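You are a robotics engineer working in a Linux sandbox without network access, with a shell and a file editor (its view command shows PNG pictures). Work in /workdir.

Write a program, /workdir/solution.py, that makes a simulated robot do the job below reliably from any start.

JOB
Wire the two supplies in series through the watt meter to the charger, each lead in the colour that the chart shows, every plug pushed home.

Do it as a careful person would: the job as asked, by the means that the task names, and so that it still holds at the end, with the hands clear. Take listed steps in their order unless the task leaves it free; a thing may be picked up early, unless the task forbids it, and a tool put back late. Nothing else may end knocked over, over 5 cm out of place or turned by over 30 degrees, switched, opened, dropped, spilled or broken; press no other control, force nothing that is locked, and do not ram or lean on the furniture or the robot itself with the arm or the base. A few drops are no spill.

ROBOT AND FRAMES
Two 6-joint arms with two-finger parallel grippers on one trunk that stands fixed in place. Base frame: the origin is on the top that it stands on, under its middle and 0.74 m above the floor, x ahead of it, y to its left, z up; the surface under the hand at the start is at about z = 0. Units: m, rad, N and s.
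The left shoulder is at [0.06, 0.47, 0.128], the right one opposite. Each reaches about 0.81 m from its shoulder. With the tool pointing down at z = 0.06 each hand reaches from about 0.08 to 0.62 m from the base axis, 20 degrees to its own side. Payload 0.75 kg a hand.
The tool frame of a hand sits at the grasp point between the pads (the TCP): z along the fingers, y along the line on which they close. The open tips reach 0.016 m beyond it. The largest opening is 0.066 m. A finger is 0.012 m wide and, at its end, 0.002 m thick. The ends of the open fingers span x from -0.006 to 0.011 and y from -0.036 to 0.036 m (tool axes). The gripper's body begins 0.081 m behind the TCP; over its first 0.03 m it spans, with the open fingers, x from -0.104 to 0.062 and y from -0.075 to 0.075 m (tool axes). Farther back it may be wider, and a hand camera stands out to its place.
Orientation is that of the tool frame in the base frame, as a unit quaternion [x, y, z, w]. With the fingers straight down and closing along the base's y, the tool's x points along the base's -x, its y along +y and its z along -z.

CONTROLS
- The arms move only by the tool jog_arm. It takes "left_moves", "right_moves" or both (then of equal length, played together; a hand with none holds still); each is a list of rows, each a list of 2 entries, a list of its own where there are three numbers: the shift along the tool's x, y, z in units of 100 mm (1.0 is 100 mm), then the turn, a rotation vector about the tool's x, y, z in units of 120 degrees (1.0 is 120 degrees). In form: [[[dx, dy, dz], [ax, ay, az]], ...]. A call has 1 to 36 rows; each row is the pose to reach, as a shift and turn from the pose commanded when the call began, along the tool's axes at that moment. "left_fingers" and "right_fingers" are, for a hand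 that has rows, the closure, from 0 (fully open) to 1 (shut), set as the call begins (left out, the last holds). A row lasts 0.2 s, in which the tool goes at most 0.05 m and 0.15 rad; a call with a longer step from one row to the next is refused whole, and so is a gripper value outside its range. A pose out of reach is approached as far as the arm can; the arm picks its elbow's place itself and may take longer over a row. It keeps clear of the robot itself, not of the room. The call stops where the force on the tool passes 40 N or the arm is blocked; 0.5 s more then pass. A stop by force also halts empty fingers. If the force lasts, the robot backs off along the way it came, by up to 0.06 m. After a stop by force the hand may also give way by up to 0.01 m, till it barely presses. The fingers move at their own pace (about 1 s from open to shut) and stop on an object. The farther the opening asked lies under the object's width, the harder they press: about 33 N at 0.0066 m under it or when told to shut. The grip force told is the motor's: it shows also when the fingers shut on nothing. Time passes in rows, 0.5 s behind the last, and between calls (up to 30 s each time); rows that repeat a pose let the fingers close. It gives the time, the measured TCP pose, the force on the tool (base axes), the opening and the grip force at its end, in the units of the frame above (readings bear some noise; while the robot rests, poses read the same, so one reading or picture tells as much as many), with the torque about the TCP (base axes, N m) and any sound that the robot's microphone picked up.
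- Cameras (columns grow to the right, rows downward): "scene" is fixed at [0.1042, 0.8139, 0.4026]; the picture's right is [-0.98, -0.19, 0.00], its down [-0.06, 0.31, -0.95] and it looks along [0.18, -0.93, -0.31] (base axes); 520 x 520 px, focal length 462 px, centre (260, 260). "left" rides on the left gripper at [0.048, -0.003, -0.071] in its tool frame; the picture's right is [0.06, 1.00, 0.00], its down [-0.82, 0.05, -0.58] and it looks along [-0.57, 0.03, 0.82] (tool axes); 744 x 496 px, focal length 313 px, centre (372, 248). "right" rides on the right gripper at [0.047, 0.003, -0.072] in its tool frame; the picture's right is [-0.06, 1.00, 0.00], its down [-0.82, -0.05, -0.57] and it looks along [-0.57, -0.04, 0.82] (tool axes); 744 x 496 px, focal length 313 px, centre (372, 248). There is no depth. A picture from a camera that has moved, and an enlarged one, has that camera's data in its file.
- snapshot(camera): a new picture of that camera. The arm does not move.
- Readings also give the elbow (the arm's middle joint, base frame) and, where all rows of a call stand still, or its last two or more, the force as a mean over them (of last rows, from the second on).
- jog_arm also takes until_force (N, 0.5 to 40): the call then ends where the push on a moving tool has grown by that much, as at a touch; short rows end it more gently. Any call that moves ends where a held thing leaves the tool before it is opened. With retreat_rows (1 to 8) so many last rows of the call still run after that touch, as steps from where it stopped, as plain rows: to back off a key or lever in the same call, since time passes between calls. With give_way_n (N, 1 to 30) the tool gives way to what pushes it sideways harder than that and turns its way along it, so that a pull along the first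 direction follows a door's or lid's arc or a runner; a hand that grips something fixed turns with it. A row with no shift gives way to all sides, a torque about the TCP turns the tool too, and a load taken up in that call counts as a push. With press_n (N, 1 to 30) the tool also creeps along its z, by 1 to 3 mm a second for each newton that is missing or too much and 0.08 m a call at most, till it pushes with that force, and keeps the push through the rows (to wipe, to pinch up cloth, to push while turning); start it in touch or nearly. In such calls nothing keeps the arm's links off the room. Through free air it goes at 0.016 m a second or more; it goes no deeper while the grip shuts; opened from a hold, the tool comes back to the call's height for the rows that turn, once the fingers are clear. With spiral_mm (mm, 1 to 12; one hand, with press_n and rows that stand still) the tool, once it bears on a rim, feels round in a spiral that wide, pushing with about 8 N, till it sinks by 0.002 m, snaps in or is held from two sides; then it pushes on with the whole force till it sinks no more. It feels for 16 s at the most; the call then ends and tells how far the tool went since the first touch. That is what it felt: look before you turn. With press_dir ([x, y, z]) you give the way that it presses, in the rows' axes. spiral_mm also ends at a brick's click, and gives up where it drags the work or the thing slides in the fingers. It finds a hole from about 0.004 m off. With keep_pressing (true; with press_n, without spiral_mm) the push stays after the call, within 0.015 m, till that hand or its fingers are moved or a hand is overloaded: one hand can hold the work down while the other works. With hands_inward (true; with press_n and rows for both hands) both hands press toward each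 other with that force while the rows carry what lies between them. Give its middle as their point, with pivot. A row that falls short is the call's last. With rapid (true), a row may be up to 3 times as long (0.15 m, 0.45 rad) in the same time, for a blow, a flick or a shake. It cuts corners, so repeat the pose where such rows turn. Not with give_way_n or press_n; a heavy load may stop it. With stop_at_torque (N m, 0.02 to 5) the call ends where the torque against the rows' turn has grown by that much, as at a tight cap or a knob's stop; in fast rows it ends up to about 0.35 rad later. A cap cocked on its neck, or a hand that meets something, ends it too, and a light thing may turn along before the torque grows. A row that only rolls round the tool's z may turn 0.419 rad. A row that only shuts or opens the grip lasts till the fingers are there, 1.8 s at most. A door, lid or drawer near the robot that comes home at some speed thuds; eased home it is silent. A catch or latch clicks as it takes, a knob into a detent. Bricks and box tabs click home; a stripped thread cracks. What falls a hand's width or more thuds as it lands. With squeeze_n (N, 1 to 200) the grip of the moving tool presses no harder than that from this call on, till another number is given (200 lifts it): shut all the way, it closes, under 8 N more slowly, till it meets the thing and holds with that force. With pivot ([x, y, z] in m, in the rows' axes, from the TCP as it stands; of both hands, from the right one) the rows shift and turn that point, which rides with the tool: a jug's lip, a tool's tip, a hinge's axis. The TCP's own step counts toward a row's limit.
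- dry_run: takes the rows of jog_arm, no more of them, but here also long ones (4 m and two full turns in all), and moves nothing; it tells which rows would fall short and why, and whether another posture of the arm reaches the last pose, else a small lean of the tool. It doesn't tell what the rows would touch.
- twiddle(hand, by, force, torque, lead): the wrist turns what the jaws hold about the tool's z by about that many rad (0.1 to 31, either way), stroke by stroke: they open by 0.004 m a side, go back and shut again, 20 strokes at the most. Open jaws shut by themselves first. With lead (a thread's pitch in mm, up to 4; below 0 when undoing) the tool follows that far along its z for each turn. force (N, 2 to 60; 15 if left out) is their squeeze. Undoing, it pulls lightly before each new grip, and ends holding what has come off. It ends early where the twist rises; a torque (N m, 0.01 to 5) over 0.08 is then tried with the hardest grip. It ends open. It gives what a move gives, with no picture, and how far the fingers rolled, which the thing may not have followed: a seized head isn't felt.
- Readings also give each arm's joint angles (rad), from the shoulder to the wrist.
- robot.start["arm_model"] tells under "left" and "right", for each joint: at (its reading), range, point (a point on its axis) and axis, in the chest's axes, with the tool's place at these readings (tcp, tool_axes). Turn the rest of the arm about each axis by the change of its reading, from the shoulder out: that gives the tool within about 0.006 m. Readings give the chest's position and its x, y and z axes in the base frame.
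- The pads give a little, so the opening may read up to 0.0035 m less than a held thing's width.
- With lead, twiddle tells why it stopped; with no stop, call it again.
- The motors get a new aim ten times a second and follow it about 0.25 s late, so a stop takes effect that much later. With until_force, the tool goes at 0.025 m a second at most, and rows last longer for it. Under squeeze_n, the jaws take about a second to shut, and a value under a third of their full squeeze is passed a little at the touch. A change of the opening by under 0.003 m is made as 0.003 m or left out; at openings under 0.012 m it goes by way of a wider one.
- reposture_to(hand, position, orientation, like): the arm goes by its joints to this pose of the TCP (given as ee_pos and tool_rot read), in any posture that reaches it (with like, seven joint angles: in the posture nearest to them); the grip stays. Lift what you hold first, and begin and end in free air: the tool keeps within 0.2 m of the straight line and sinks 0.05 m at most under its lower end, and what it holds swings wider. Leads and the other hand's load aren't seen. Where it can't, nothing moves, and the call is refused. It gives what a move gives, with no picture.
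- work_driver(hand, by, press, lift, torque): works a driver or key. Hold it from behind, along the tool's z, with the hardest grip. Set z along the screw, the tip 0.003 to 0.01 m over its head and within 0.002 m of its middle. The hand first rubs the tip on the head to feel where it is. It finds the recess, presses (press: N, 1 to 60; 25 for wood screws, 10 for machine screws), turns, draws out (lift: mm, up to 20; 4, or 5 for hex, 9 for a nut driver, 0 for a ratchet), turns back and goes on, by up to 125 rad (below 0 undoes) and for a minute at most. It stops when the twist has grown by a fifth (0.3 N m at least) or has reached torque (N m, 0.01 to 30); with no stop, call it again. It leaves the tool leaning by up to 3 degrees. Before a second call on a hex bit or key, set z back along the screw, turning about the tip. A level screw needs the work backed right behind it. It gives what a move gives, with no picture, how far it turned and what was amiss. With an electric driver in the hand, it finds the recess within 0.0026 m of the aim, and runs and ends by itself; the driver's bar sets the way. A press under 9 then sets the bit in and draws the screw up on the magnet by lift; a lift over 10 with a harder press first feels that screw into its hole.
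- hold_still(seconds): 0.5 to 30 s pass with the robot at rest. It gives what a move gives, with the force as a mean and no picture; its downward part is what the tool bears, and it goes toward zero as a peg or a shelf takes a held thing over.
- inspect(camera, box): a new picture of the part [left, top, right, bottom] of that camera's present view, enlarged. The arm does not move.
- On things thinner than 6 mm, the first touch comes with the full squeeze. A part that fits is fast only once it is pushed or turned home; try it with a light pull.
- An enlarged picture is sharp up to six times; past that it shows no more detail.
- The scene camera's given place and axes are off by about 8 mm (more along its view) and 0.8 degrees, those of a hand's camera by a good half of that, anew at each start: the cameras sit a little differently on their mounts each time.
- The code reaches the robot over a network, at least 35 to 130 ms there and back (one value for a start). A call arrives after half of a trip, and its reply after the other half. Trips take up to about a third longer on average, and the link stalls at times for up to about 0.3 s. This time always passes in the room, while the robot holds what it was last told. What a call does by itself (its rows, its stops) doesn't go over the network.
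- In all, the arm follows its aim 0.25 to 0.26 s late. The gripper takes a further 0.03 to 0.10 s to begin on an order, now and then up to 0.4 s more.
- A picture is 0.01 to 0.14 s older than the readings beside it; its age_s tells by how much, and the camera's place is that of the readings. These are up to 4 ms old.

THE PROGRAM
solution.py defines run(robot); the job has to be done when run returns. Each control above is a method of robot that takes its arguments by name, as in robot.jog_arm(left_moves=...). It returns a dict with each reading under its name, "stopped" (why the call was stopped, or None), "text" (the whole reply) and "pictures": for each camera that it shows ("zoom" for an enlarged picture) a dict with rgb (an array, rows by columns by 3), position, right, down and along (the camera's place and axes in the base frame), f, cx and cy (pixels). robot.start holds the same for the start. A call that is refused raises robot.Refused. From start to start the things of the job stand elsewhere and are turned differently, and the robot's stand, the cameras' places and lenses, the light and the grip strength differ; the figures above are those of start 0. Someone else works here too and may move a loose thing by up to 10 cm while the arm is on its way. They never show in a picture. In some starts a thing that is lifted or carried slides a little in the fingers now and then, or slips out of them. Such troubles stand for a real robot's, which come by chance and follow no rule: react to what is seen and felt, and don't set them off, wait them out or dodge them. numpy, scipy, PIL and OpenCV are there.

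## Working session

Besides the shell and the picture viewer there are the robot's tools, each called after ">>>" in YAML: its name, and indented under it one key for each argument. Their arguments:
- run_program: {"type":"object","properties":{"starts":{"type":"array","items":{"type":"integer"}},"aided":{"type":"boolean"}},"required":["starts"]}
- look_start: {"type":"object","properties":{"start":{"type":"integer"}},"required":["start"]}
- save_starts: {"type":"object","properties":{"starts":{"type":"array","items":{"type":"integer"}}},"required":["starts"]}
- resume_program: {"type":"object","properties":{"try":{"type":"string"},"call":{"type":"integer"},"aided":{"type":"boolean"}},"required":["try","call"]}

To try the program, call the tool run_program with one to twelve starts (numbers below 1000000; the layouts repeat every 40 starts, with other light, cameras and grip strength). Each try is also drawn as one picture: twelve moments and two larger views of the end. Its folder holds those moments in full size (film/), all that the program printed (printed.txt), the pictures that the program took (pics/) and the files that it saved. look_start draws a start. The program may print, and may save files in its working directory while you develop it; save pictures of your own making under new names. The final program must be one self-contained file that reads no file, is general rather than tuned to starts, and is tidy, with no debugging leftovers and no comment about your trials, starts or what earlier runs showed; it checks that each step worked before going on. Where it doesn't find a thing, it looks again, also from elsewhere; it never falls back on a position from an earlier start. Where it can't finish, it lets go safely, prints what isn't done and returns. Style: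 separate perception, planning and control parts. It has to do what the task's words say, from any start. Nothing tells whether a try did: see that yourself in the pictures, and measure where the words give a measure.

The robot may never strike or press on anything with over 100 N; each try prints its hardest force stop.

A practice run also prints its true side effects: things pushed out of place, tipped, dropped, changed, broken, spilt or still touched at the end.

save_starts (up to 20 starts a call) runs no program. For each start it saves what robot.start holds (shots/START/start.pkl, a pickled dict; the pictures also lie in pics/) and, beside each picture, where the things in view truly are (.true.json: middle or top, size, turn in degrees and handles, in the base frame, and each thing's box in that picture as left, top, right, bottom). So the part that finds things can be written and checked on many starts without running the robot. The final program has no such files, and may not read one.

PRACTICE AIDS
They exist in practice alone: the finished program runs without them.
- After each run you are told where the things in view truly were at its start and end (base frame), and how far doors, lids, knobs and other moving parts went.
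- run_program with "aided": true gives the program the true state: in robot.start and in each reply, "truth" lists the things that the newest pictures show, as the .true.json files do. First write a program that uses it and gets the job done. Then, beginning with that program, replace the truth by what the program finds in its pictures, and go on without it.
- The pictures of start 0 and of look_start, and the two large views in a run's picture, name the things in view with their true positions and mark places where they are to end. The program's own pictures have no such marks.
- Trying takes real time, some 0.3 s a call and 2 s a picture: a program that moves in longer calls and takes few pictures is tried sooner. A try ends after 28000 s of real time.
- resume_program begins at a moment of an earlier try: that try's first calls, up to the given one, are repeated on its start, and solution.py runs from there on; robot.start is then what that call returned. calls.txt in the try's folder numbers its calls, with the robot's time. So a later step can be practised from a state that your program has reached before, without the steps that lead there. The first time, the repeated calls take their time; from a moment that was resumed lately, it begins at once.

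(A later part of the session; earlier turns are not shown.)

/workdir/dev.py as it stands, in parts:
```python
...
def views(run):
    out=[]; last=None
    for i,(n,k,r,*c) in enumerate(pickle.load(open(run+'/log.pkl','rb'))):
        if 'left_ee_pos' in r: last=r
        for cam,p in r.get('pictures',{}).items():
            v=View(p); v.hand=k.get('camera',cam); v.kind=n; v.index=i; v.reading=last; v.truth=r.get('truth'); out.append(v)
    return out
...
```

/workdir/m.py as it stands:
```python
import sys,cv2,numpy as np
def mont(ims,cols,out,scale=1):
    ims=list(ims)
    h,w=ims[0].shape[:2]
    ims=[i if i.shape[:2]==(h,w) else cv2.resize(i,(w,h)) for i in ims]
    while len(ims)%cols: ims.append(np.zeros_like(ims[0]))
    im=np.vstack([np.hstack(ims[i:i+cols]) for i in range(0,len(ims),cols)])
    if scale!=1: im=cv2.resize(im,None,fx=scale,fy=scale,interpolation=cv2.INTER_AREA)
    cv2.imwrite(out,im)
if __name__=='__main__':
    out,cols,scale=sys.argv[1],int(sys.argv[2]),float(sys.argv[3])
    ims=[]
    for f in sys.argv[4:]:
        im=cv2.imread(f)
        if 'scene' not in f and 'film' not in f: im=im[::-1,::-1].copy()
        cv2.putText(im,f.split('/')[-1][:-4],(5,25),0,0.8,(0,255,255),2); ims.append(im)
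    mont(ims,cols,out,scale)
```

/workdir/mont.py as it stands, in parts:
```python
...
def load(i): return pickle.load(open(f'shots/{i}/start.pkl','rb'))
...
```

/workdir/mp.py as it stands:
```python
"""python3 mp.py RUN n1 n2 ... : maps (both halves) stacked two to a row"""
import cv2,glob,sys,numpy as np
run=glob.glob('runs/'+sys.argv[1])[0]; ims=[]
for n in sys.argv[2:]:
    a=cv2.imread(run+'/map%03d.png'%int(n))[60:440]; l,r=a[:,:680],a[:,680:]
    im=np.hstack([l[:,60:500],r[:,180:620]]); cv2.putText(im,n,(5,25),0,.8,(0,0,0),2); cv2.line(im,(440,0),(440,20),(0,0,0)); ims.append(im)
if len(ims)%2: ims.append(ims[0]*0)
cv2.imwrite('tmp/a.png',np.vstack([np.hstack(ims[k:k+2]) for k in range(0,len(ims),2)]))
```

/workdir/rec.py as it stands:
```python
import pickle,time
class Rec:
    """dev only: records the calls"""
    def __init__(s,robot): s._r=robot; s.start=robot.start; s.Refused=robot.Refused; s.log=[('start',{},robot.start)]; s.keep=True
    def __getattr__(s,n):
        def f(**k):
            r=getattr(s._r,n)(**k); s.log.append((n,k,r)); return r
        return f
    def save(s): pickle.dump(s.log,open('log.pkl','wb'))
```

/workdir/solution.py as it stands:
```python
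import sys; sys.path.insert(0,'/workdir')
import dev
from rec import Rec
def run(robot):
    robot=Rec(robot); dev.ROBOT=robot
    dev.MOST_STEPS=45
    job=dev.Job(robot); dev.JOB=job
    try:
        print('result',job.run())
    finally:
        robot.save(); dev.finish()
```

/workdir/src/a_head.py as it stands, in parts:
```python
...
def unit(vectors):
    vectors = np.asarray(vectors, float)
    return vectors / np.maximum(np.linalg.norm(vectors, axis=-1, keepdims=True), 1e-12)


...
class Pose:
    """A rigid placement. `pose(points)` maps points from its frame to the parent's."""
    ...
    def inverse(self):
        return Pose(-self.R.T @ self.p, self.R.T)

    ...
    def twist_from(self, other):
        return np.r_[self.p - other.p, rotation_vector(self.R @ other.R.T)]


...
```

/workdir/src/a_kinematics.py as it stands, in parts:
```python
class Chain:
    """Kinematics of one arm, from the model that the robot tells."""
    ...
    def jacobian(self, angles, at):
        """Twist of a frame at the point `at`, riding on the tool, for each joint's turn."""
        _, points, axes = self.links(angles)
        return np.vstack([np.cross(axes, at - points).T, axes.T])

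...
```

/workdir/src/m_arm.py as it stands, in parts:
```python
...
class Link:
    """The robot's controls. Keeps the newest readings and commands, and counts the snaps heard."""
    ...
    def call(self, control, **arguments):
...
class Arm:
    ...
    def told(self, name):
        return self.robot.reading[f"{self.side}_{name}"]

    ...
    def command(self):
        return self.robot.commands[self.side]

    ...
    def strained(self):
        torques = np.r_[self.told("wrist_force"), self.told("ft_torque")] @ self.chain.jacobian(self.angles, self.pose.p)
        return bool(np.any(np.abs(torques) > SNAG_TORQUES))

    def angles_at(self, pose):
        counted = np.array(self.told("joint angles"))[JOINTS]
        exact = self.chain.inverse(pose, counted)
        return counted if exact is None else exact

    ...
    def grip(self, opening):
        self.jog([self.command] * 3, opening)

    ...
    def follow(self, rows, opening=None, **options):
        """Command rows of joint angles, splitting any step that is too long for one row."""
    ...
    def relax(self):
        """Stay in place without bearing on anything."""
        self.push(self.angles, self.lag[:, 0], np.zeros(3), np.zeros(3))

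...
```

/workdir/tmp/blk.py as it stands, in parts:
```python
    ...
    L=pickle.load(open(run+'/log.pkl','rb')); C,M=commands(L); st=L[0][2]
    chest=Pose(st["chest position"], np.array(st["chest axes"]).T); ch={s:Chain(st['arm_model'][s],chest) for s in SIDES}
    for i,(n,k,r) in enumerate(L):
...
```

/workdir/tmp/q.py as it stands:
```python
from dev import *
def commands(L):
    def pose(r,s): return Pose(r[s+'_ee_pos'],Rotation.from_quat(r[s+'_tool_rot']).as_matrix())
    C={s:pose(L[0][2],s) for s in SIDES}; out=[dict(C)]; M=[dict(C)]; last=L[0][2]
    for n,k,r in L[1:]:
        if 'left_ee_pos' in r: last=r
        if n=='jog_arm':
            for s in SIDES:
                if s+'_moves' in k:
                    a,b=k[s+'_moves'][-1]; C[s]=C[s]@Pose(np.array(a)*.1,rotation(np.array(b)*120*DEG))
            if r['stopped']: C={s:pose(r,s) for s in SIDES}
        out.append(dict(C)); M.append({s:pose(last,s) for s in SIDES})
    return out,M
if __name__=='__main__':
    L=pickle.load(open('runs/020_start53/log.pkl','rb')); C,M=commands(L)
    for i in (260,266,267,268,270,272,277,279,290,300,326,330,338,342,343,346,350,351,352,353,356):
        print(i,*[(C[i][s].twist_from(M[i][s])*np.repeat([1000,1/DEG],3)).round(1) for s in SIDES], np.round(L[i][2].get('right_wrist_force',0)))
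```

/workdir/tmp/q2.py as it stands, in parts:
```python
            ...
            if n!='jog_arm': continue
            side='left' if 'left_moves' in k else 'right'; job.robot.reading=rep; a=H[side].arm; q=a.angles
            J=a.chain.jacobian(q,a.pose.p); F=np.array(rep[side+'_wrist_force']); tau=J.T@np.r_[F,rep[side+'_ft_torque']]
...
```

View /workdir/tmp/a.png

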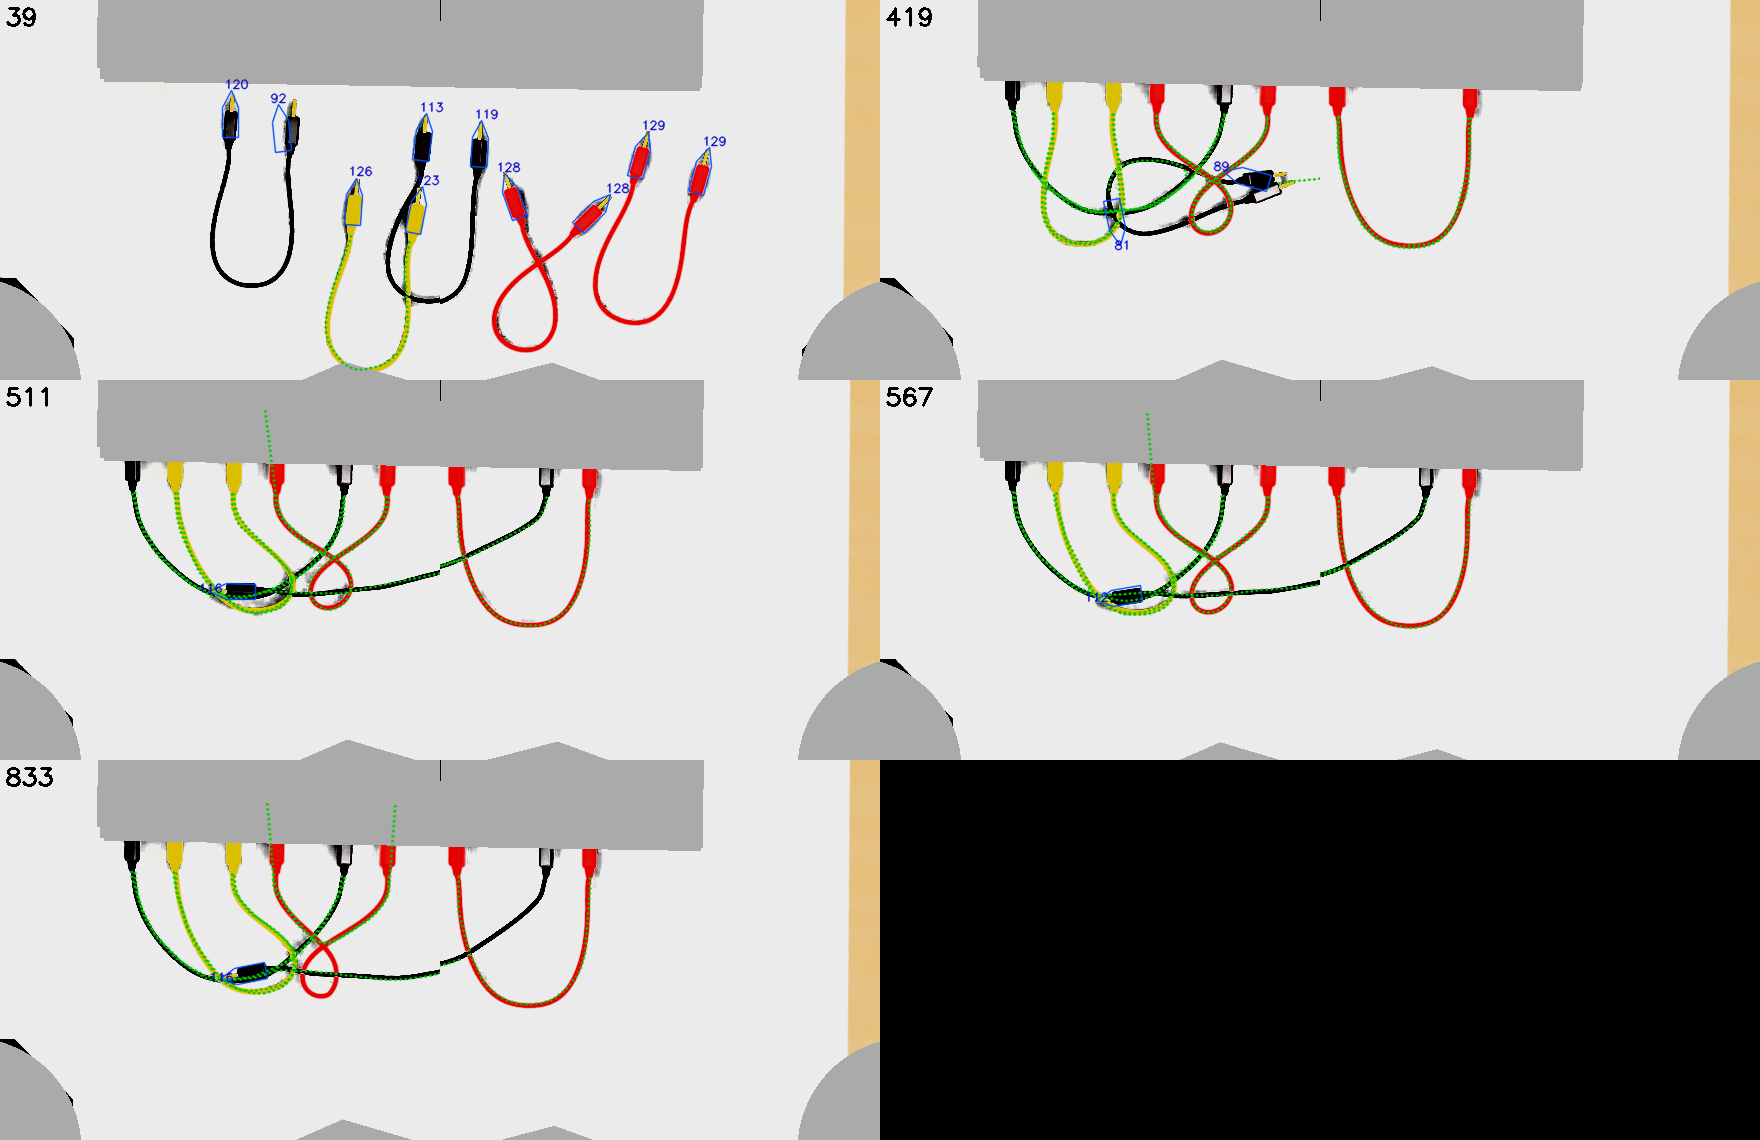

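```bash
cd /workdir; for r in runs/02[01]*; do echo $r $(grep "cable opening" $r/notes.txt | awk '{print $4}' | head -30 | tr '\n' ' ') '|' $(grep -E "^[0-9]+ opening" $r/notes.txt | awk '{print $3}' | head -4| tr '\n' ' '); done; python3 - <<'E'
import pickle
L=pickle.load(open('/workdir/runs/021_start121/log.pkl','rb'))
for i in (422,423,424,425,426,514,515,516,529,530,543,544,557,558):
    r=L[i][2]; print(i,L[i][0],[ (r.get(s+'_opening'),r.get(s+'_grip_force'),r.get(s+'_ee_pos')) for s in ('left','right')])
E
```

```text
runs/020_start42 0.0027 0.0027 | 0.0117 0.0117 0.0117 0.0117
runs/020_start45 0.003 0.003 | 0.0118 0.0118 0.0118 0.0118
runs/020_start49 0.0027 0.0027 | 0.0117 0.0117 0.0117 0.0117
runs/020_start50 0.0023 0.0008 | 0.0117 0.0117 0.0117 0.0117
runs/020_start53 0.003 0.0027 | 0.0118 0.0118 0.0118 0.0118
runs/020_start67 0.0026 | 0.0119 0.0119 0.0119 0.0119
runs/021_start121 0.0025 0 0 0 0 0 0 0 0 0 0 0 0 0 0 0 0 0 0 0 0 0 0 0 0 | 0.0119 0.0119 0.0119 0.0119
runs/021_start125 0.0031 | 0.0121 0.0121 0.0121 0.0121
runs/021_start130 0.0026 | 0.0119 0.0119 0.0119 0.0119
runs/021_start134 0.0029 0.0026 0.0026 0.0026 | 0.0118 0.0118 0.0118 0.0118
runs/021_start136 0.0026 | 0.0119 0.0119 0.0119 0.0119
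runs/021_start138 0.0024 0.0024 0.0028 | 0.012 0.012 0.012 0.012
runs/021_start141 0.0025 | 0.0118 0.0118 0.0118 0.0118
runs/021_start143 0.0028 | 0.0118 0.0118 0.0118 0.0118
runs/021_start144 0.0029 | 0.0118 0.0118 0.0118 0.0118
runs/021_start146 0.0027 0.003 0.003 | 0.0119 0.0119 0.0119 0.0119
runs/021_start150 0.0022 0.0026 0.0022 0.0022 0.0026 0.0026 0.0026 0.0019 0.0022 0.0022 0 0 0 0 0 | 0.0118 0.0118 0.0118 0.0118
runs/021_start152 0.0029 | 0.0118 0.0118 0.0118 0.0118
422 jog_arm [(0.0194, 0.1, [0.2257, 0.1504, 0.0165]), (0.0659, 0.2, [0.2475, -0.1784, 0.472])]
423 jog_arm [(0.0025, 32.7, [0.2258, 0.1496, 0.0166]), (0.0659, 0.0, [0.2475, -0.1784, 0.472])]
424 jog_arm [(0.0025, 32.7, [0.227, 0.1479, 0.023]), (0.0659, 0.1, [0.2474, -0.1785, 0.472])]
425 jog_arm [(0.0025, 32.9, [0.209, 0.1597, 0.0222]), (0.0659, 0.1, [0.2474, -0.1786, 0.472])]
426 jog_arm [(0.0025, 32.8, [0.1865, 0.1711, 0.0222]), (0.0659, 0.1, [0.2474, -0.1786, 0.472])]
514 jog_arm [(0.0205, 0.7, [0.2474, 0.0817, 0.0163]), (0.0659, 0.1, [0.2491, -0.1792, 0.4704])]
515 jog_arm [(0.0, 27.8, [0.2477, 0.0809, 0.0165]), (0.0659, 0.1, [0.2491, -0.1792, 0.4705])]
516 jog_arm [(0.0, 27.6, [0.2485, 0.0817, 0.0193]), (0.0659, 0.0, [0.249, -0.1792, 0.4706])]
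529 jog_arm [(0.0, 26.3, [0.2525, 0.062, 0.0165]), (0.0659, 0.1, [0.2471, -0.1775, 0.471])]
530 jog_arm [(0.0, 26.5, [0.2517, 0.0619, 0.0215]), (0.0659, 0.0, [0.2471, -0.1775, 0.471])]
543 jog_arm [(0.0659, 0.0, [0.2747, 0.19, 0.4625]), (0.0, 27.6, [0.2386, 0.0448, 0.0195])]
544 jog_arm [(0.0659, 0.1, [0.2747, 0.19, 0.4625]), (0.0, 25.9, [0.2433, 0.0421, 0.0196])]
557 jog_arm [(0.0, 27.1, [0.2455, 0.0777, 0.0164]), (0.0659, 0.1, [0.2471, -0.1784, 0.4714])]
558 jog_arm [(0.0, 26.9, [0.2473, 0.075, 0.0245]), (0.0659, 0.0, [0.2471, -0.1784, 0.4713])]
```

```bash
cd /workdir; cat sh.py; python3 sh.py 021_start121 3 0.7 513 527 541 555 569 583
```

```text
"""python3 sh.py run cols scale n1 n2 ... : montage of the pictures taken at these calls (upright)"""
from dev import *
run=glob.glob('runs/'+sys.argv[1])[0]; L=pickle.load(open(run+'/log.pkl','rb')); ims=[]
for n in map(int,sys.argv[4:]):
    p=list(L[n][2]['pictures'].values())[0]; im=np.ascontiguousarray(p['rgb'][::-1,::-1,2::-1]); cv2.putText(im,str(n),(5,30),0,1,(0,255,255),2); ims.append(im)
mont(ims,int(sys.argv[2]),'tmp/a.png',float(sys.argv[3]))
```

View /workdir/tmp/a.png

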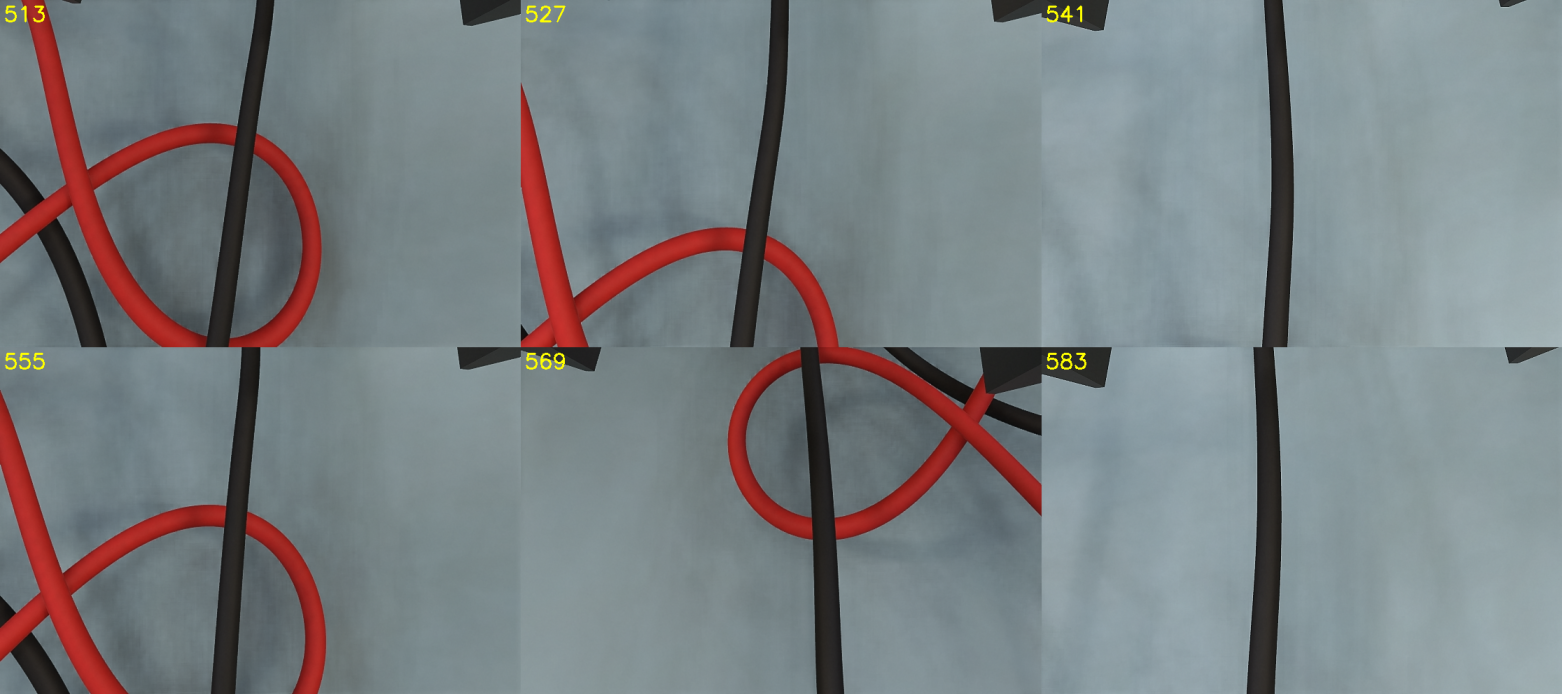

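```bash
cd /workdir; python3 mp.py 021_start150 39 129 146 178 226 259 612 644
```

```text
(no output)
```

View /workdir/tmp/a.png

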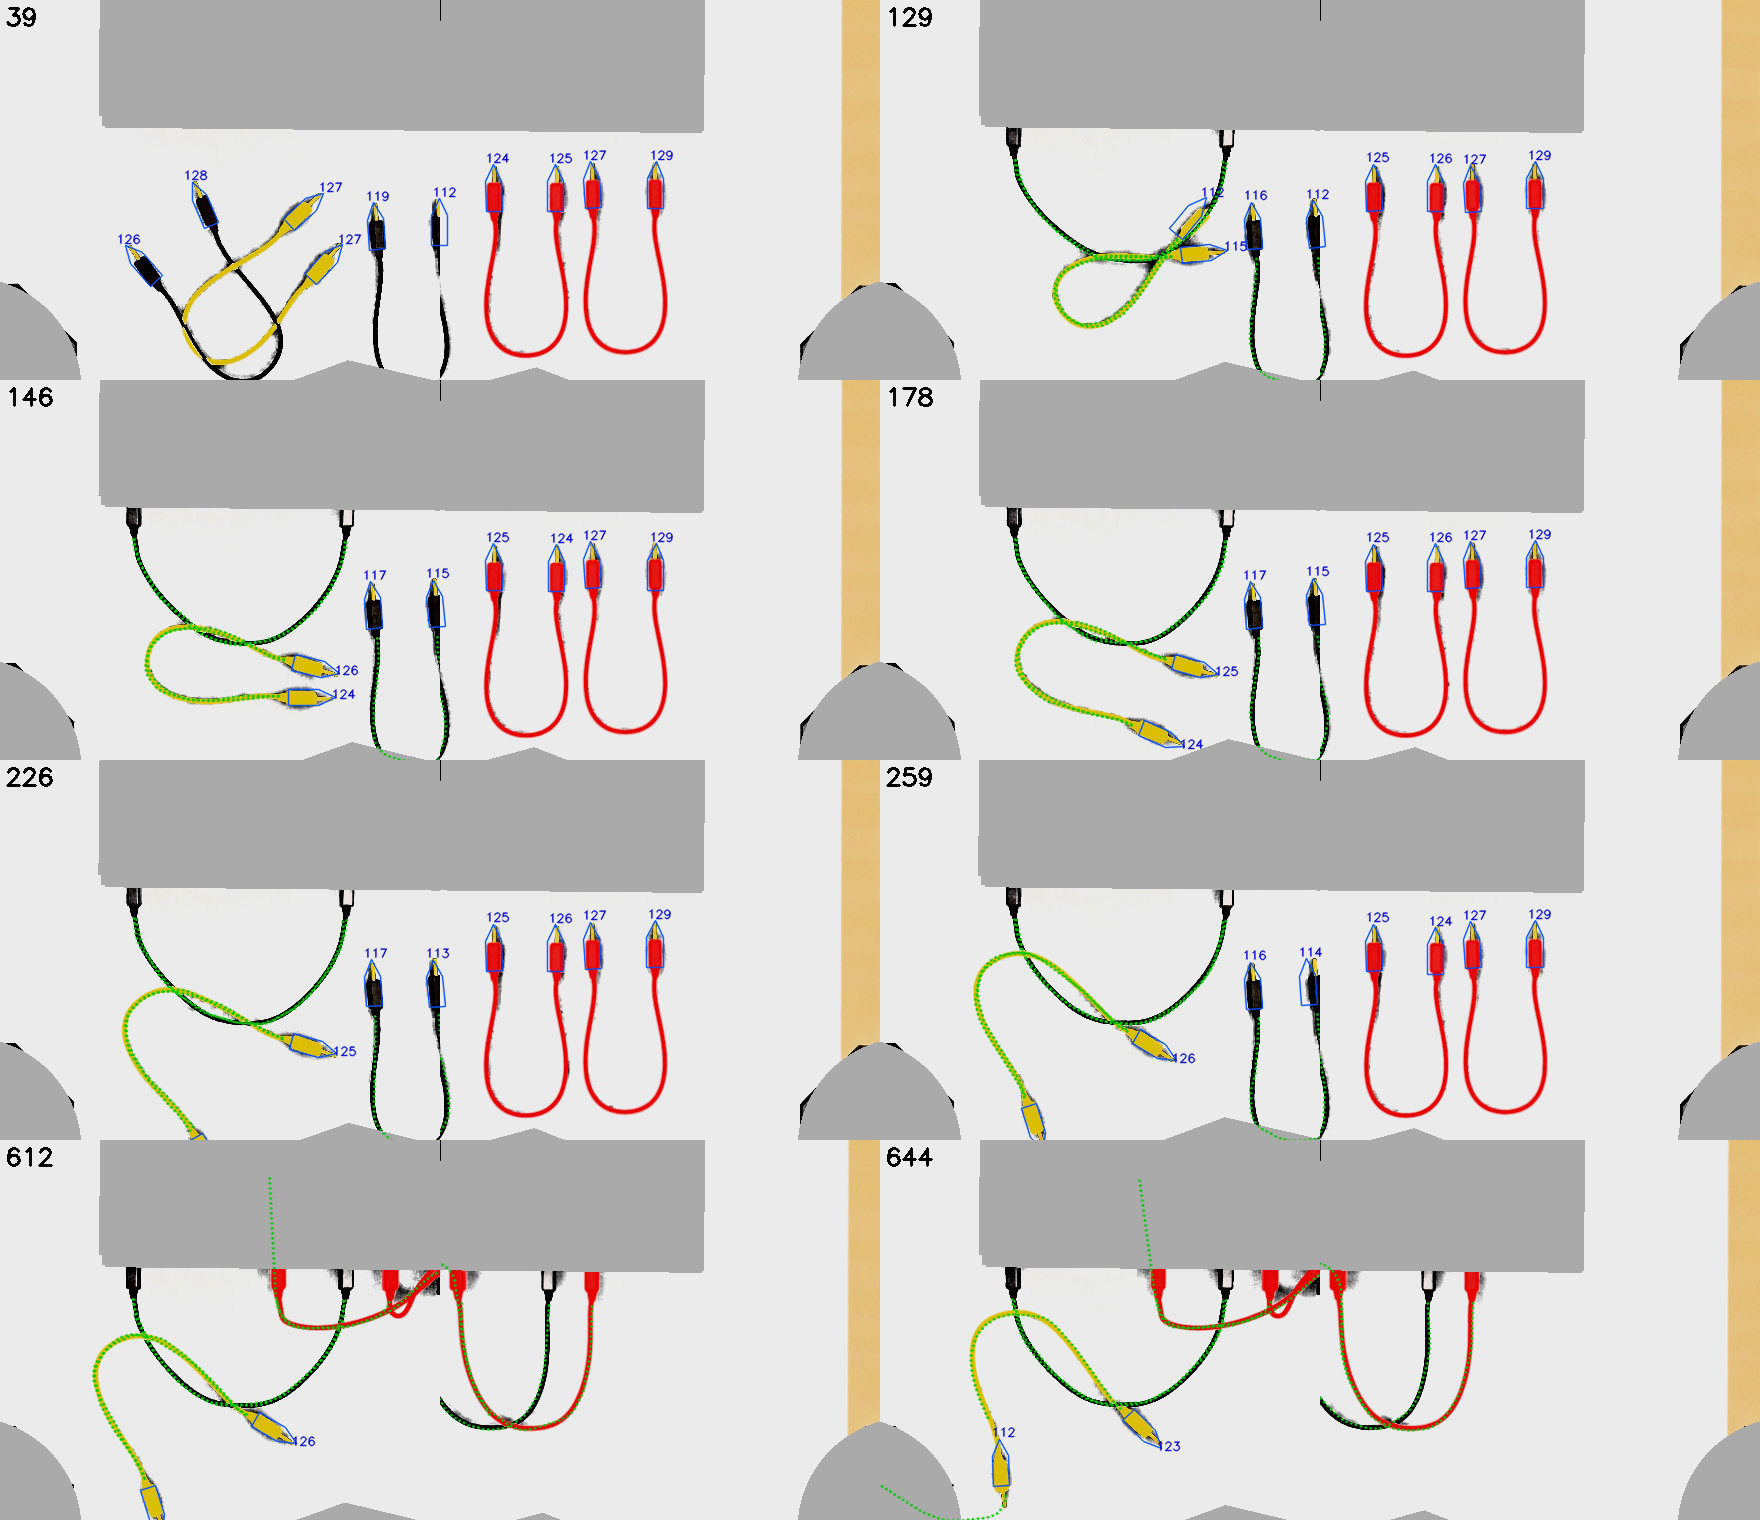

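```bash
cd /workdir; sed -i 's/if n!=.jog_arm.: continue/if n!="jog_arm" or (run.endswith("150") and i>640): continue/' tmp/blk.py; python3 - < tmp/blk.py | cut -c1-170
```

```text
111 9.5 150 484 l 4/5 the arm was blocked; the comma [-0.183  0.003 -0.019 -0.092 -0.039 -0.01 ] [ 1. -1. -1.]
107 9.2 150 507 l 4/5 the arm was blocked; the comma [-0.177  0.001 -0.025 -0.088 -0.033 -0.01 ] [ 1. -0. -1.]
107 9.4 150 461 l 4/5 the arm was blocked; the comma [-0.175  0.001 -0.024 -0.086 -0.034 -0.003] [ 1. -1.  1.]
99 9.0 141 371 l 4/5 the arm was blocked; the comma [-0.163 -0.004 -0.025 -0.089 -0.049 -0.005] [0. 2. 1.]
99 9.0 146 510 r 4/5  the arm was blocked; the comm [-0.162 -0.002 -0.03  -0.08  -0.028 -0.001] [-2. -7. -0.]
97 9.0 141 394 l 4/5 the arm was blocked; the comma [-0.16  -0.002 -0.025 -0.088 -0.052 -0.005] [-1.  4.  1.]
89 7.8 141 417 l 4/5 the arm was blocked; the comma [-0.146 -0.    -0.035 -0.076 -0.033 -0.01 ] [ 2.  2. -0.]
87 8.0 144 456 r 4/5  the arm was blocked; the comm [-0.142 -0.011 -0.017 -0.073 -0.035 -0.004] [-1. -2.  1.]
87 8.5 125 580 l 5/5 the arm was blocked; the comma [-0.149 -0.003 -0.041 -0.078 -0.043 -0.005] [ 0. -1.  2.]
86 8.3 125 557 l 5/5 the arm was blocked; the comma [-0.148  0.    -0.039 -0.081 -0.039 -0.004] [ 0. -0.  2.]
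86 8.4 125 534 l 5/5 the force on the tool passed i [-0.147  0.001 -0.035 -0.079 -0.057 -0.003] [ 1. -1.  2.]
85 7.8 146 487 r 3/5  the arm was blocked; the comm [-0.139  0.003 -0.029 -0.068 -0.034 -0.002] [-2. -7. -2.]
82 8.0 152 493 r 5/5  the arm was blocked (hand on  [-0.133  0.    -0.019 -0.057 -0.042  0.012] [ 4.  6. -1.]
82 7.5 125 439 r 5/5  [-0.121 -0.006 -0.002 -0.057 -0.029  0.001] [-28. -17.  -3.]
81 7.3 144 455 r 5/5  [-0.131 -0.011 -0.013 -0.069 -0.033 -0.004] [-27.  -8.   1.]
79 7.3 146 486 r 5/5  [-0.128  0.002 -0.022 -0.066 -0.032 -0.   ] [-31. -13.  -1.]
78 6.5 141 348 l 4/5 the arm was blocked; the comma [-0.141 -0.001 -0.025 -0.059 -0.019 -0.011] [-3.  4.  3.]
78 6.8 150 441 l 4/5 the arm was blocked; the comma [-0.135  0.    -0.014 -0.058 -0.018 -0.   ] [ 1.  0. -2.]
77 6.9 125 438 r 5/5  [-0.114 -0.001 -0.009 -0.05  -0.027 -0.005] [-28. -17.  -1.]
75 6.8 144 454 r 5/5  [-0.121 -0.011 -0.012 -0.064 -0.031 -0.003] [-25.  -6.   2.]
74 7.4 152 492 r 5/5  [-0.121  0.004 -0.024 -0.051 -0.039  0.01 ] [-32. -19.   4.]
73 7.6 125 511 l 5/5 the arm was blocked; the comma [-0.135 -0.002 -0.037 -0.069 -0.046 -0.006] [-0.  2.  1.]
73 6.8 146 485 r 5/5  [-0.12   0.002 -0.021 -0.061 -0.03   0.   ] [-27.  -9.   0.]
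72 6.3 150 440 l 5/5  [-0.126  0.    -0.013 -0.054 -0.02   0.   ] [-27.  11.   1.]
72 6.5 125 382 l 4/4  [-0.132 -0.004 -0.023 -0.069 -0.025  0.001] [-32.   8.   2.]
72 6.3 141 343 l 4/4  [-0.129 -0.003 -0.019 -0.051 -0.015 -0.006] [-28.  10.   0.]
69 6.0 150 479 l 5/5  [-0.114  0.007 -0.015 -0.058 -0.026 -0.004] [-27.  14.   3.]
69 6.4 138 75 r 4/4  [-0.119  0.001 -0.029 -0.059 -0.027 -0.003] [-28.  -5.   2.]
68 6.0 125 437 r 5/5  [-0.103 -0.003 -0.005 -0.045 -0.025 -0.007] [-12.   7.   7.]
68 7.0 152 375 r 4/4  the force on the tool passed  [-0.12   0.004 -0.031 -0.068 -0.035  0.009] [2. 4. 1.]
68 6.3 144 449 r 5/5  [-0.111 -0.009 -0.012 -0.056 -0.027  0.   ] [-25.  -8.   1.]
68 6.7 152 487 r 5/5  [-0.11   0.007 -0.027 -0.046 -0.03   0.01 ] [-31. -20.  -1.]
67 6.1 125 381 l 4/4  [-0.123 -0.004 -0.021 -0.065 -0.023 -0.001] [-31.   6.   4.]
67 6.7 136 262 r 4/4  [-0.119 -0.    -0.022 -0.064 -0.026  0.006] [-28.  -8.   2.]
66 6.1 146 480 r 5/5  [-0.11   0.002 -0.021 -0.053 -0.028 -0.001] [-23.  -7.   1.]
66 6.0 136 521 r 5/5  [-0.112 -0.001 -0.02  -0.054 -0.021 -0.003] [-26. -11.  -1.]
66 5.9 141 342 l 4/4  [-0.118 -0.003 -0.018 -0.045 -0.014 -0.005] [-23.   5.   1.]
66 5.7 150 439 l 5/5  [-0.115  0.    -0.011 -0.048 -0.019 -0.002] [-22.   5.   3.]
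65 5.7 150 502 l 5/5  [-0.108  0.003 -0.02  -0.056 -0.02  -0.004] [-24.  13.   0.]
65 6.1 138 74 r 4/4  [-0.115  0.002 -0.026 -0.055 -0.032 -0.003] [-28.  -8.   0.]
65 5.8 150 456 l 5/5  [-0.107  0.005 -0.019 -0.054 -0.019 -0.002] [-24.  13.   0.]
64 6.3 136 261 r 4/4  [-0.115  0.001 -0.023 -0.058 -0.03   0.   ] [-28.  -8.   3.]
64 8.0 121 70 r 12/12  [-0.004  0.061  0.048  0.015  0.03  -0.007] [ 5. 12. 29.]
63 5.9 134 527 l 5/5  [-0.104  0.002 -0.024 -0.048 -0.013  0.001] [-24.   8.  -0.]
63 5.9 141 366 l 5/5  [-0.103 -0.002 -0.011 -0.06  -0.039 -0.001] [-27.   9.   4.]
63 5.8 136 520 r 5/5  [-0.108  0.001 -0.02  -0.05  -0.022 -0.004] [-22. -11.   0.]
62 5.6 125 376 l 4/4  [-0.115 -0.004 -0.02  -0.058 -0.022 -0.   ] [-28.   8.   2.]
62 6.5 152 374 r 4/4  [-0.109  0.008 -0.034 -0.062 -0.031  0.009] [-35. -15.   3.]
62 7.3 144 170 r 12/12  [-0.001  0.052  0.065  0.01   0.01  -0.005] [ 2.  2. 29.]
62 5.9 144 448 r 5/5  [-0.101 -0.009 -0.01  -0.049 -0.025  0.001] [-21. -10.  -2.]
62 5.9 152 305 l 5/5  [-0.104 -0.001 -0.027 -0.051 -0.024 -0.002] [-28.  13.  -1.]
62 5.3 130 405 l 5/5  [-0.103  0.001 -0.014 -0.042 -0.011 -0.   ] [-18.   6.  -2.]
62 6.0 141 477 l 4/4  [-0.105  0.001 -0.024 -0.064 -0.03   0.002] [-25.   5.  -1.]
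61 5.8 152 486 r 5/5  [-0.099  0.008 -0.027 -0.042 -0.022  0.006] [-28. -16.   3.]
61 5.6 138 352 l 5/5  [-0.102 -0.002 -0.013 -0.052 -0.021  0.002] [-24.   8.  -2.]
61 5.3 146 505 r 5/5  [-0.101 -0.002 -0.014 -0.051 -0.025 -0.003] [-20.  -3.   2.]
61 6.2 143 168 r 4/4  [-0.104  0.    -0.028 -0.053 -0.028  0.003] [-28. -10.   1.]
61 7.9 130 317 l 11/11  [0.003 0.062 0.045 0.004 0.032 0.   ] [ 5. -9. 25.]
61 5.7 141 412 l 5/5  [-0.1    0.    -0.019 -0.056 -0.04  -0.007] [-25.  10.   6.]
60 5.4 141 341 l 4/4  [-0.11  -0.003 -0.016 -0.041 -0.013 -0.005] [-24.   7.   2.]

1 0.1 144 48 l 5/5 the held thing left the tool;  [ 0.     0.001  0.001  0.001 -0.003 -0.002] [-1.  1. -1.]
4 0.4 152 327 r 5/5  the held thing left the tool; [ 0.001 -0.005 -0.003  0.009  0.004 -0.003] [ 1. -1. -1.]
```

```bash
cd /workdir
cat > exp2.py <<'E'
import sys; sys.path.insert(0,'/workdir'); sys.path.insert(0,'/workdir/tmp')
from dev import *
from q import commands
from rec import Rec
CASES=[('021_start150',440),('021_start125',382),('021_start141',343),('021_start146',486),('021_start152',492)]
def run(robot):
    for name,n in CASES:
        L=pickle.load(open('/workdir/runs/'+name+'/log.pkl','rb'))
        if abs(L[n][2]['time_s']-robot.start['time_s'])<3 and np.abs(np.subtract(L[n][2]['left_ee_pos'],robot.start['left_ee_pos'])).max()<0.01: break
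    else: print('no case',robot.start['time_s']); return
    print(name,n,L[n][2]['time_s'],robot.start['time_s'])
    side='left' if 'left_moves' in L[n][1] else 'right'
    C,M=commands(L); st=L[0][2]; chest=Pose(st["chest position"], np.array(st["chest axes"]).T)
    link=Link(robot); link.commands=dict(C[n]); arm=Arm(link,side,Chain(st['arm_model'][side],chest))
    del L
    p0=arm.pose; q0=arm.angles; qc=arm.angles_at(arm.command)
    tip=p0([0.005,0,0.0115])+[0.03,0,0]; J=arm.chain.jacobian(q0,tip)
    def report(tag,ok):
        d=arm.pose.twist_from(p0); d[:3]=arm.pose(p0.inverse(tip))-tip
        print(tag,ok,link.snaps,(d*np.repeat([1000,1/DEG],3)).round(1),np.round(arm.told('wrist_force')),np.round(arm.told('ft_torque'),2),(arm.angles_at(arm.command)-arm.angles).round(3)[0],(link.reading['stopped'] or '')[30:70])
    def dither(tag,wrenches):
        ok=arm.follow([qc+np.array(w)@J/JOINT_STIFFNESS for w in wrenches]+[qc]*2); report(tag,ok); return link.snaps or not ok
    report('start',True)
    t=np.linspace(0,2*np.pi,9)[1:]; base=np.array([-2.5,0,0,0,0,0])
    def one(i,a,cyc=2): return [base+np.eye(6)[i]*a*np.sin(x) for x in np.tile(t,cyc)]
    for tag,w in (('still',[np.zeros(6)]*10),('Mz.2',one(5,.2)),('My.3',one(4,.3)),('Fz4',one(2,4)),('Fy3',one(1,3)),('Mx.5',one(3,.5)),('Mz.5',one(5,.5)),('My.8',one(4,.8)),('Fz8',one(2,8))):
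        if dither(tag,w): break
    else:
        rad=unit((tip-arm.chain.points[0])*[1,1,0])
        for f in (3,6,9,12):
            if dither('radial%d'%f,[np.r_[rad*f,0,0,0]]*4): break
    arm.relax(); arm.grip(0.026)
E
cp exp2.py solution.py
```

```text
(no output)
```

>>> resume_program:
  try: "021_start150"
  call: 440

```text
start 150: the program ran to its end; ended at 914 s after 15 calls; force stops 0; side effects: pw red0 is still touched; picture: runs/022_start150/film.png
truly, at the start (base frame, m): yellow lead middle [0.138, 0.206, 0.004]; yellow banana plug middle [0.234, 0.143, 0.007], turned -136.0 degrees; yellow banana plug middle [0.182, 0.121, 0.007], turned -129.0 degrees; black lead middle [0.125, 0.213, 0.006]; black banana plug middle [0.179, 0.299, 0.007], turned -54.0 degrees; black banana plug middle [0.24, 0.239, 0.007], turned -67.0 degrees; red lead middle [0.153, -0.092, 0.003]; red banana plug middle [0.255, -0.061, 0.007], turned -90.0 degrees; red banana plug middle [0.254, -0.123, 0.007], turned -90.0 degrees; black lead middle [0.117, 0.028, 0.003]; black banana plug middle [0.216, 0.067, 0.007], turned -86.0 degrees; black banana plug middle [0.221, 0.005, 0.007], turned -86.0 degrees; red lead middle [0.156, -0.191, 0.003]; red banana plug middle [0.257, -0.159, 0.007], turned -89.0 degrees; red banana plug middle [0.258, -0.221, 0.007], turned -89.0 degrees; charging rig middle [0.412, 0.037, 0.043], turned -90.0 degrees
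truly, at the end (base frame, m): yellow lead middle [0.2, 0.286, 0.021]; yellow banana plug middle [0.084, 0.286, 0.007], turned -69.0 degrees; yellow banana plug middle [0.16, 0.17, 0.007], turned -33.0 degrees; black lead middle [0.225, 0.201, 0.026]; black banana plug middle [0.315, 0.3, 0.042], turned -90.0 degrees; black banana plug middle [0.314, 0.102, 0.042], turned -91.0 degrees; red lead middle [0.289, 0.07, 0.054]; red banana plug middle [0.315, 0.165, 0.042], turned -90.0 degrees; red banana plug middle [0.314, 0.061, 0.042], turned -89.0 degrees; black lead middle [0.214, -0.052, 0.025]; black banana plug middle [0.311, 0.01, 0.042], turned -91.0 degrees; black banana plug middle [0.313, -0.115, 0.042], turned -91.0 degrees; red lead middle [0.156, -0.191, 0.003]; red banana plug middle [0.257, -0.159, 0.007], turned -89.0 degrees; red banana plug middle [0.258, -0.221, 0.007], turned -89.0 degrees; charging rig middle [0.412, 0.037, 0.043], turned -90.0 degrees
021_start150 440 863.1 863.1
start True 0 [ 0. -0.  0.  0.  0.  0.] [-26.  10.   0.] [-0.06 -0.01  0.02] -0.125 
still True 0 [ 0.3  0.   0.  -0.1 -0.   0.2] [-24.   9.   0.] [0.03 0.18 0.11] -0.125 
Mz.2 True 0 [ 0.8 -0.1  0.  -0.  -0.   0.1] [-25.   6.   2.] [0.25 0.16 0.1 ] -0.124 
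My.3 True 0 [ 1.  -0.3 -0.1 -0.1 -0.   0.3] [-23.   1.   6.] [0.31 0.23 0.41] -0.124 
Fz4 True 0 [ 1.1 -0.4 -0.1 -0.2  0.   0.2] [-25.   6.   3.] [-0.05 -0.03  0.14] -0.123 
Fy3 True 0 [ 1.2 -0.3 -0.2 -0.1 -0.   0.2] [-24.   6.   3.] [0.22 0.15 0.05] -0.123 
Mx.5 True 0 [ 1.1 -0.1 -0.2 -0.3 -0.   0.6] [-24.   4.   3.] [-0.12  0.18  0.2 ] -0.123 
Mz.5 True 0 [ 2.   0.1 -0.5  0.   0.   0. ] [-25.   6.   4.] [0.25 0.22 0.04] -0.121 
My.8 True 0 [ 2.1  0.  -0.6 -0.2  0.   0.3] [-24.   3.   4.] [0.26 0.17 0.04] -0.121 
Fz8 True 0 [ 2.1  0.1 -0.7 -0.1  0.1  0.2] [-24.   7.   1.] [ 0.02  0.1  -0.02] -0.12 
radial3 True 0 [ 2.2  0.1 -0.7 -0.1  0.1  0.3] [-24.   4.   3.] [0.27 0.29 0.09] -0.12 
radial6 True 0 [ 2.2  0.1 -0.7 -0.1  0.1  0.3] [-22.   4.   2.] [0.27 0.31 0.09] -0.12 
radial9 True 0 [ 2.3 -0.1 -0.7 -0.1  0.1  0.4] [-21.  -0.   4.] [0.22 0.32 0.19] -0.12 
radial12 True 0 [ 2.4 -0.3 -0.6 -0.2  0.   0.2] [-22.  -1.   5.] [0.16 0.32 0.17] -0.12
```

```bash
cd /workdir; python3 - <<'E'
s=open('exp2.py').read()
i=s.index("    t=np.linspace")
s=s[:i]+'''    arm.relax(); report('relax',True)
    for f in (14,18,22,26,30):
        d=(arm.command.R.T@[1,0,0]).tolist()
        r=link.call('jog_arm',**{side+'_moves':[[[0,0,0],[0,0,0]]]*25},press_n=f,press_dir=d,keep_pressing=True)
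        report('press%d'%f,not r['stopped']); print('   ',[l for l in r['text'].split('\\n') if not l.startswith(('left_','right_','chest'))])
        if link.snaps: break
'''
open('exp3.py','w').write(s)
E
cp exp3.py solution.py
```

```text
(no output)
```

>>> resume_program:
  try: "021_start150"
  call: 440

```text
start 150: the program ran to its end; ended at 885 s after 6 calls; force stops 3, the hardest at 40 N; side effects: pw black1 a is still touched; pw red0 is still touched; picture: runs/023_start150/film.png
truly, at the start (base frame, m): yellow lead middle [0.138, 0.206, 0.004]; yellow banana plug middle [0.234, 0.143, 0.007], turned -136.0 degrees; yellow banana plug middle [0.182, 0.121, 0.007], turned -129.0 degrees; black lead middle [0.125, 0.213, 0.006]; black banana plug middle [0.179, 0.299, 0.007], turned -54.0 degrees; black banana plug middle [0.24, 0.239, 0.007], turned -67.0 degrees; red lead middle [0.153, -0.092, 0.003]; red banana plug middle [0.255, -0.061, 0.007], turned -90.0 degrees; red banana plug middle [0.254, -0.123, 0.007], turned -90.0 degrees; black lead middle [0.117, 0.028, 0.003]; black banana plug middle [0.216, 0.067, 0.007], turned -86.0 degrees; black banana plug middle [0.221, 0.005, 0.007], turned -86.0 degrees; red lead middle [0.156, -0.191, 0.003]; red banana plug middle [0.257, -0.159, 0.007], turned -89.0 degrees; red banana plug middle [0.258, -0.221, 0.007], turned -89.0 degrees; charging rig middle [0.412, 0.037, 0.043], turned -90.0 degrees
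truly, at the end (base frame, m): yellow lead middle [0.199, 0.287, 0.021]; yellow banana plug middle [0.084, 0.286, 0.007], turned -69.0 degrees; yellow banana plug middle [0.16, 0.17, 0.007], turned -33.0 degrees; black lead middle [0.225, 0.201, 0.026]; black banana plug middle [0.314, 0.3, 0.042], turned -90.0 degrees; black banana plug middle [0.314, 0.102, 0.042], turned -91.0 degrees; red lead middle [0.288, 0.069, 0.054]; red banana plug middle [0.315, 0.165, 0.042], turned -89.0 degrees; red banana plug middle [0.314, 0.061, 0.042], turned -89.0 degrees; black lead middle [0.213, -0.053, 0.024]; black banana plug middle [0.31, 0.009, 0.041], turned -90.0 degrees; black banana plug middle [0.312, -0.115, 0.042], turned -91.0 degrees; red lead middle [0.156, -0.191, 0.003]; red banana plug middle [0.257, -0.159, 0.007], turned -89.0 degrees; red banana plug middle [0.258, -0.221, 0.007], turned -89.0 degrees; charging rig middle [0.412, 0.037, 0.043], turned -90.0 degrees
021_start150 440 863.1 863.1
start True 0 [ 0. -0.  0.  0.  0.  0.] [-26.  10.   0.] [-0.06 -0.01  0.02] -0.125 
relax True 0 [ 0.1  0.1 -0.1  0.   0.   0. ] [-1.  3. -2.] [-0.1   0.18 -0.04] 0.0 
press14 True 0 [ 0.  -0.8 -1.1  1.1  1.2 -0.7] [-18.  20.   8.] [-0.06 -0.24  0.29] 0.006 
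    ['time_s: 872.9', "left joints allow a turn about the tool's z of: [4.363, -1.571]"]
press18 True 0 [ 0.1 -1.1 -1.8  1.5  1.7 -0.8] [-22.  26.   8.] [-0.07 -0.25  0.39] 0.009 
    ['time_s: 878.6', "left joints allow a turn about the tool's z of: [4.363, -1.571]"]
press22 False 0 [ 0.3 -0.7 -1.9  1.9  1.9 -1. ] [ 0. -0.  1.] [-0.06  0.06  0.01] 0.0 the force on the tool passed its limit a
    ['time_s: 880.1', "left joints allow a turn about the tool's z of: [4.363, -1.571]", 'stops so far: 1, the hardest at 40 N', 'stopped in row 5 (left hand): the force on the tool passed its limit at 40 N (the readings are from after the stop); the commanded pose is now the measured one']
press26 False 0 [ 0.8 -0.9 -3.2  3.5  3.9 -1.4] [ 0. -4.  3.] [-0.1  -0.04  0.07] 0.0 the force on the tool passed its limit a
    ['time_s: 882.3', "left joints allow a turn about the tool's z of: [4.363, -1.571]", 'stops so far: 2, the hardest at 40 N', 'stopped in row 8 (left hand): the force on the tool passed its limit at 40 N (the readings are from after the stop); the commanded pose is now the measured one']
press30 False 0 [ 0.9 -0.8 -4.8  5.6  6.  -2. ] [ 2. -6.  4.] [0.1  0.15 0.23] 0.0 the force on the tool passed its limit a
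    ['time_s: 884.5', "left joints allow a turn about the tool's z of: [4.189, -1.745]", 'stops so far: 3, the hardest at 40 N', 'stopped in row 8 (left hand): the force on the tool passed its limit at 40 N (the readings are from after the stop); the commanded pose is now the measured one']
```

```bash
cd /workdir; python3 - <<'E'
s=open('exp2.py').read()
i=s.index("    t=np.linspace")
s=s[:i]+'''    rad=unit((tip-arm.chain.points[0])*[1,1,0])
    for f in (3,6,9,12,15,18,21,24):
        ok=arm.follow([qc+np.r_[rad*f,0,0,0]@J/JOINT_STIFFNESS]*4); report('radial%d'%f,ok)
        if link.snaps or not ok: break
    arm.relax(); report('relax',True)
'''
open('exp3.py','w').write(s)
E
cp exp3.py solution.py
```

```text
(no output)
```

>>> resume_program:
  try: "021_start150"
  call: 440

```text
start 150: the program ran to its end; ended at 879 s after 9 calls; force stops 0; side effects: pw black1 a is still touched; pw red0 is still touched; picture: runs/024_start150/film.png
truly, at the start (base frame, m): yellow lead middle [0.138, 0.206, 0.004]; yellow banana plug middle [0.234, 0.143, 0.007], turned -136.0 degrees; yellow banana plug middle [0.182, 0.121, 0.007], turned -129.0 degrees; black lead middle [0.125, 0.213, 0.006]; black banana plug middle [0.179, 0.299, 0.007], turned -54.0 degrees; black banana plug middle [0.24, 0.239, 0.007], turned -67.0 degrees; red lead middle [0.153, -0.092, 0.003]; red banana plug middle [0.255, -0.061, 0.007], turned -90.0 degrees; red banana plug middle [0.254, -0.123, 0.007], turned -90.0 degrees; black lead middle [0.117, 0.028, 0.003]; black banana plug middle [0.216, 0.067, 0.007], turned -86.0 degrees; black banana plug middle [0.221, 0.005, 0.007], turned -86.0 degrees; red lead middle [0.156, -0.191, 0.003]; red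 banana plug middle [0.257, -0.159, 0.007], turned -89.0 degrees; red banana plug middle [0.258, -0.221, 0.007], turned -89.0 degrees; charging rig middle [0.412, 0.037, 0.043], turned -90.0 degrees
truly, at the end (base frame, m): yellow lead middle [0.202, 0.281, 0.021]; yellow banana plug middle [0.084, 0.286, 0.007], turned -71.0 degrees; yellow banana plug middle [0.159, 0.168, 0.007], turned -40.0 degrees; black lead middle [0.23, 0.193, 0.027]; black banana plug middle [0.318, 0.294, 0.042], turned -89.0 degrees; black banana plug middle [0.322, 0.096, 0.042], turned -90.0 degrees; red lead middle [0.297, 0.063, 0.054]; red banana plug middle [0.321, 0.159, 0.042], turned -88.0 degrees; red banana plug middle [0.323, 0.055, 0.042], turned -88.0 degrees; black lead middle [0.225, -0.06, 0.026]; black banana plug middle [0.321, 0.004, 0.043], turned -90.0 degrees; black banana plug middle [0.326, -0.12, 0.042], turned -89.0 degrees; red lead middle [0.156, -0.191, 0.003]; red banana plug middle [0.257, -0.159, 0.007], turned -89.0 degrees; red banana plug middle [0.258, -0.221, 0.007], turned -89.0 degrees; charging rig middle [0.421, 0.034, 0.043], turned -89.0 degrees
021_start150 440 863.1 863.1
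start True 0 [ 0. -0.  0.  0.  0.  0.] [-26.  10.   0.] [-0.06 -0.01  0.02] -0.125 
radial3 True 0 [ 0.5 -0.1 -0.3  0.   0.   0. ] [-27.  15.   0.] [-0.06  0.07  0.11] -0.124 
radial6 True 0 [ 0.7 -0.2 -0.3  0.1 -0.  -0.1] [-29.  16.   1.] [0.1  0.09 0.24] -0.124 
radial9 True 0 [ 1.3 -0.6 -0.1 -0.1  0.  -0.1] [-28.   9.   4.] [0.49 0.12 0.51] -0.123 
radial12 True 0 [ 1.4 -0.8 -0.2  0.1  0.1 -0.3] [-30.  20.   2.] [0.21 0.23 0.46] -0.122 
radial15 True 0 [ 1.8 -1.1  0.   0.  -0.  -0.6] [-33.  21.   1.] [0.39 0.17 0.56] -0.122 
radial18 True 0 [ 7.6 -4.2  0.3 -0.5 -0.1 -1.2] [-29.  21.  -2.] [0.09 0.29 0.39] -0.111 
radial21 True 0 [ 8.1 -4.5  0.3 -0.5 -0.2 -1.2] [-28.  17.  -1.] [0.38 0.32 0.67] -0.111 
radial24 True 0 [12.1 -6.4  0.9 -1.2 -0.5 -1.2] [-26.  17.  -6.] [0.05 0.53 0.43] -0.104 
relax True 0 [12.2 -6.2  0.7 -1.2 -0.5 -1.2] [-2.  3.  1.] [-0.08  0.08  0.07] 0.0
```

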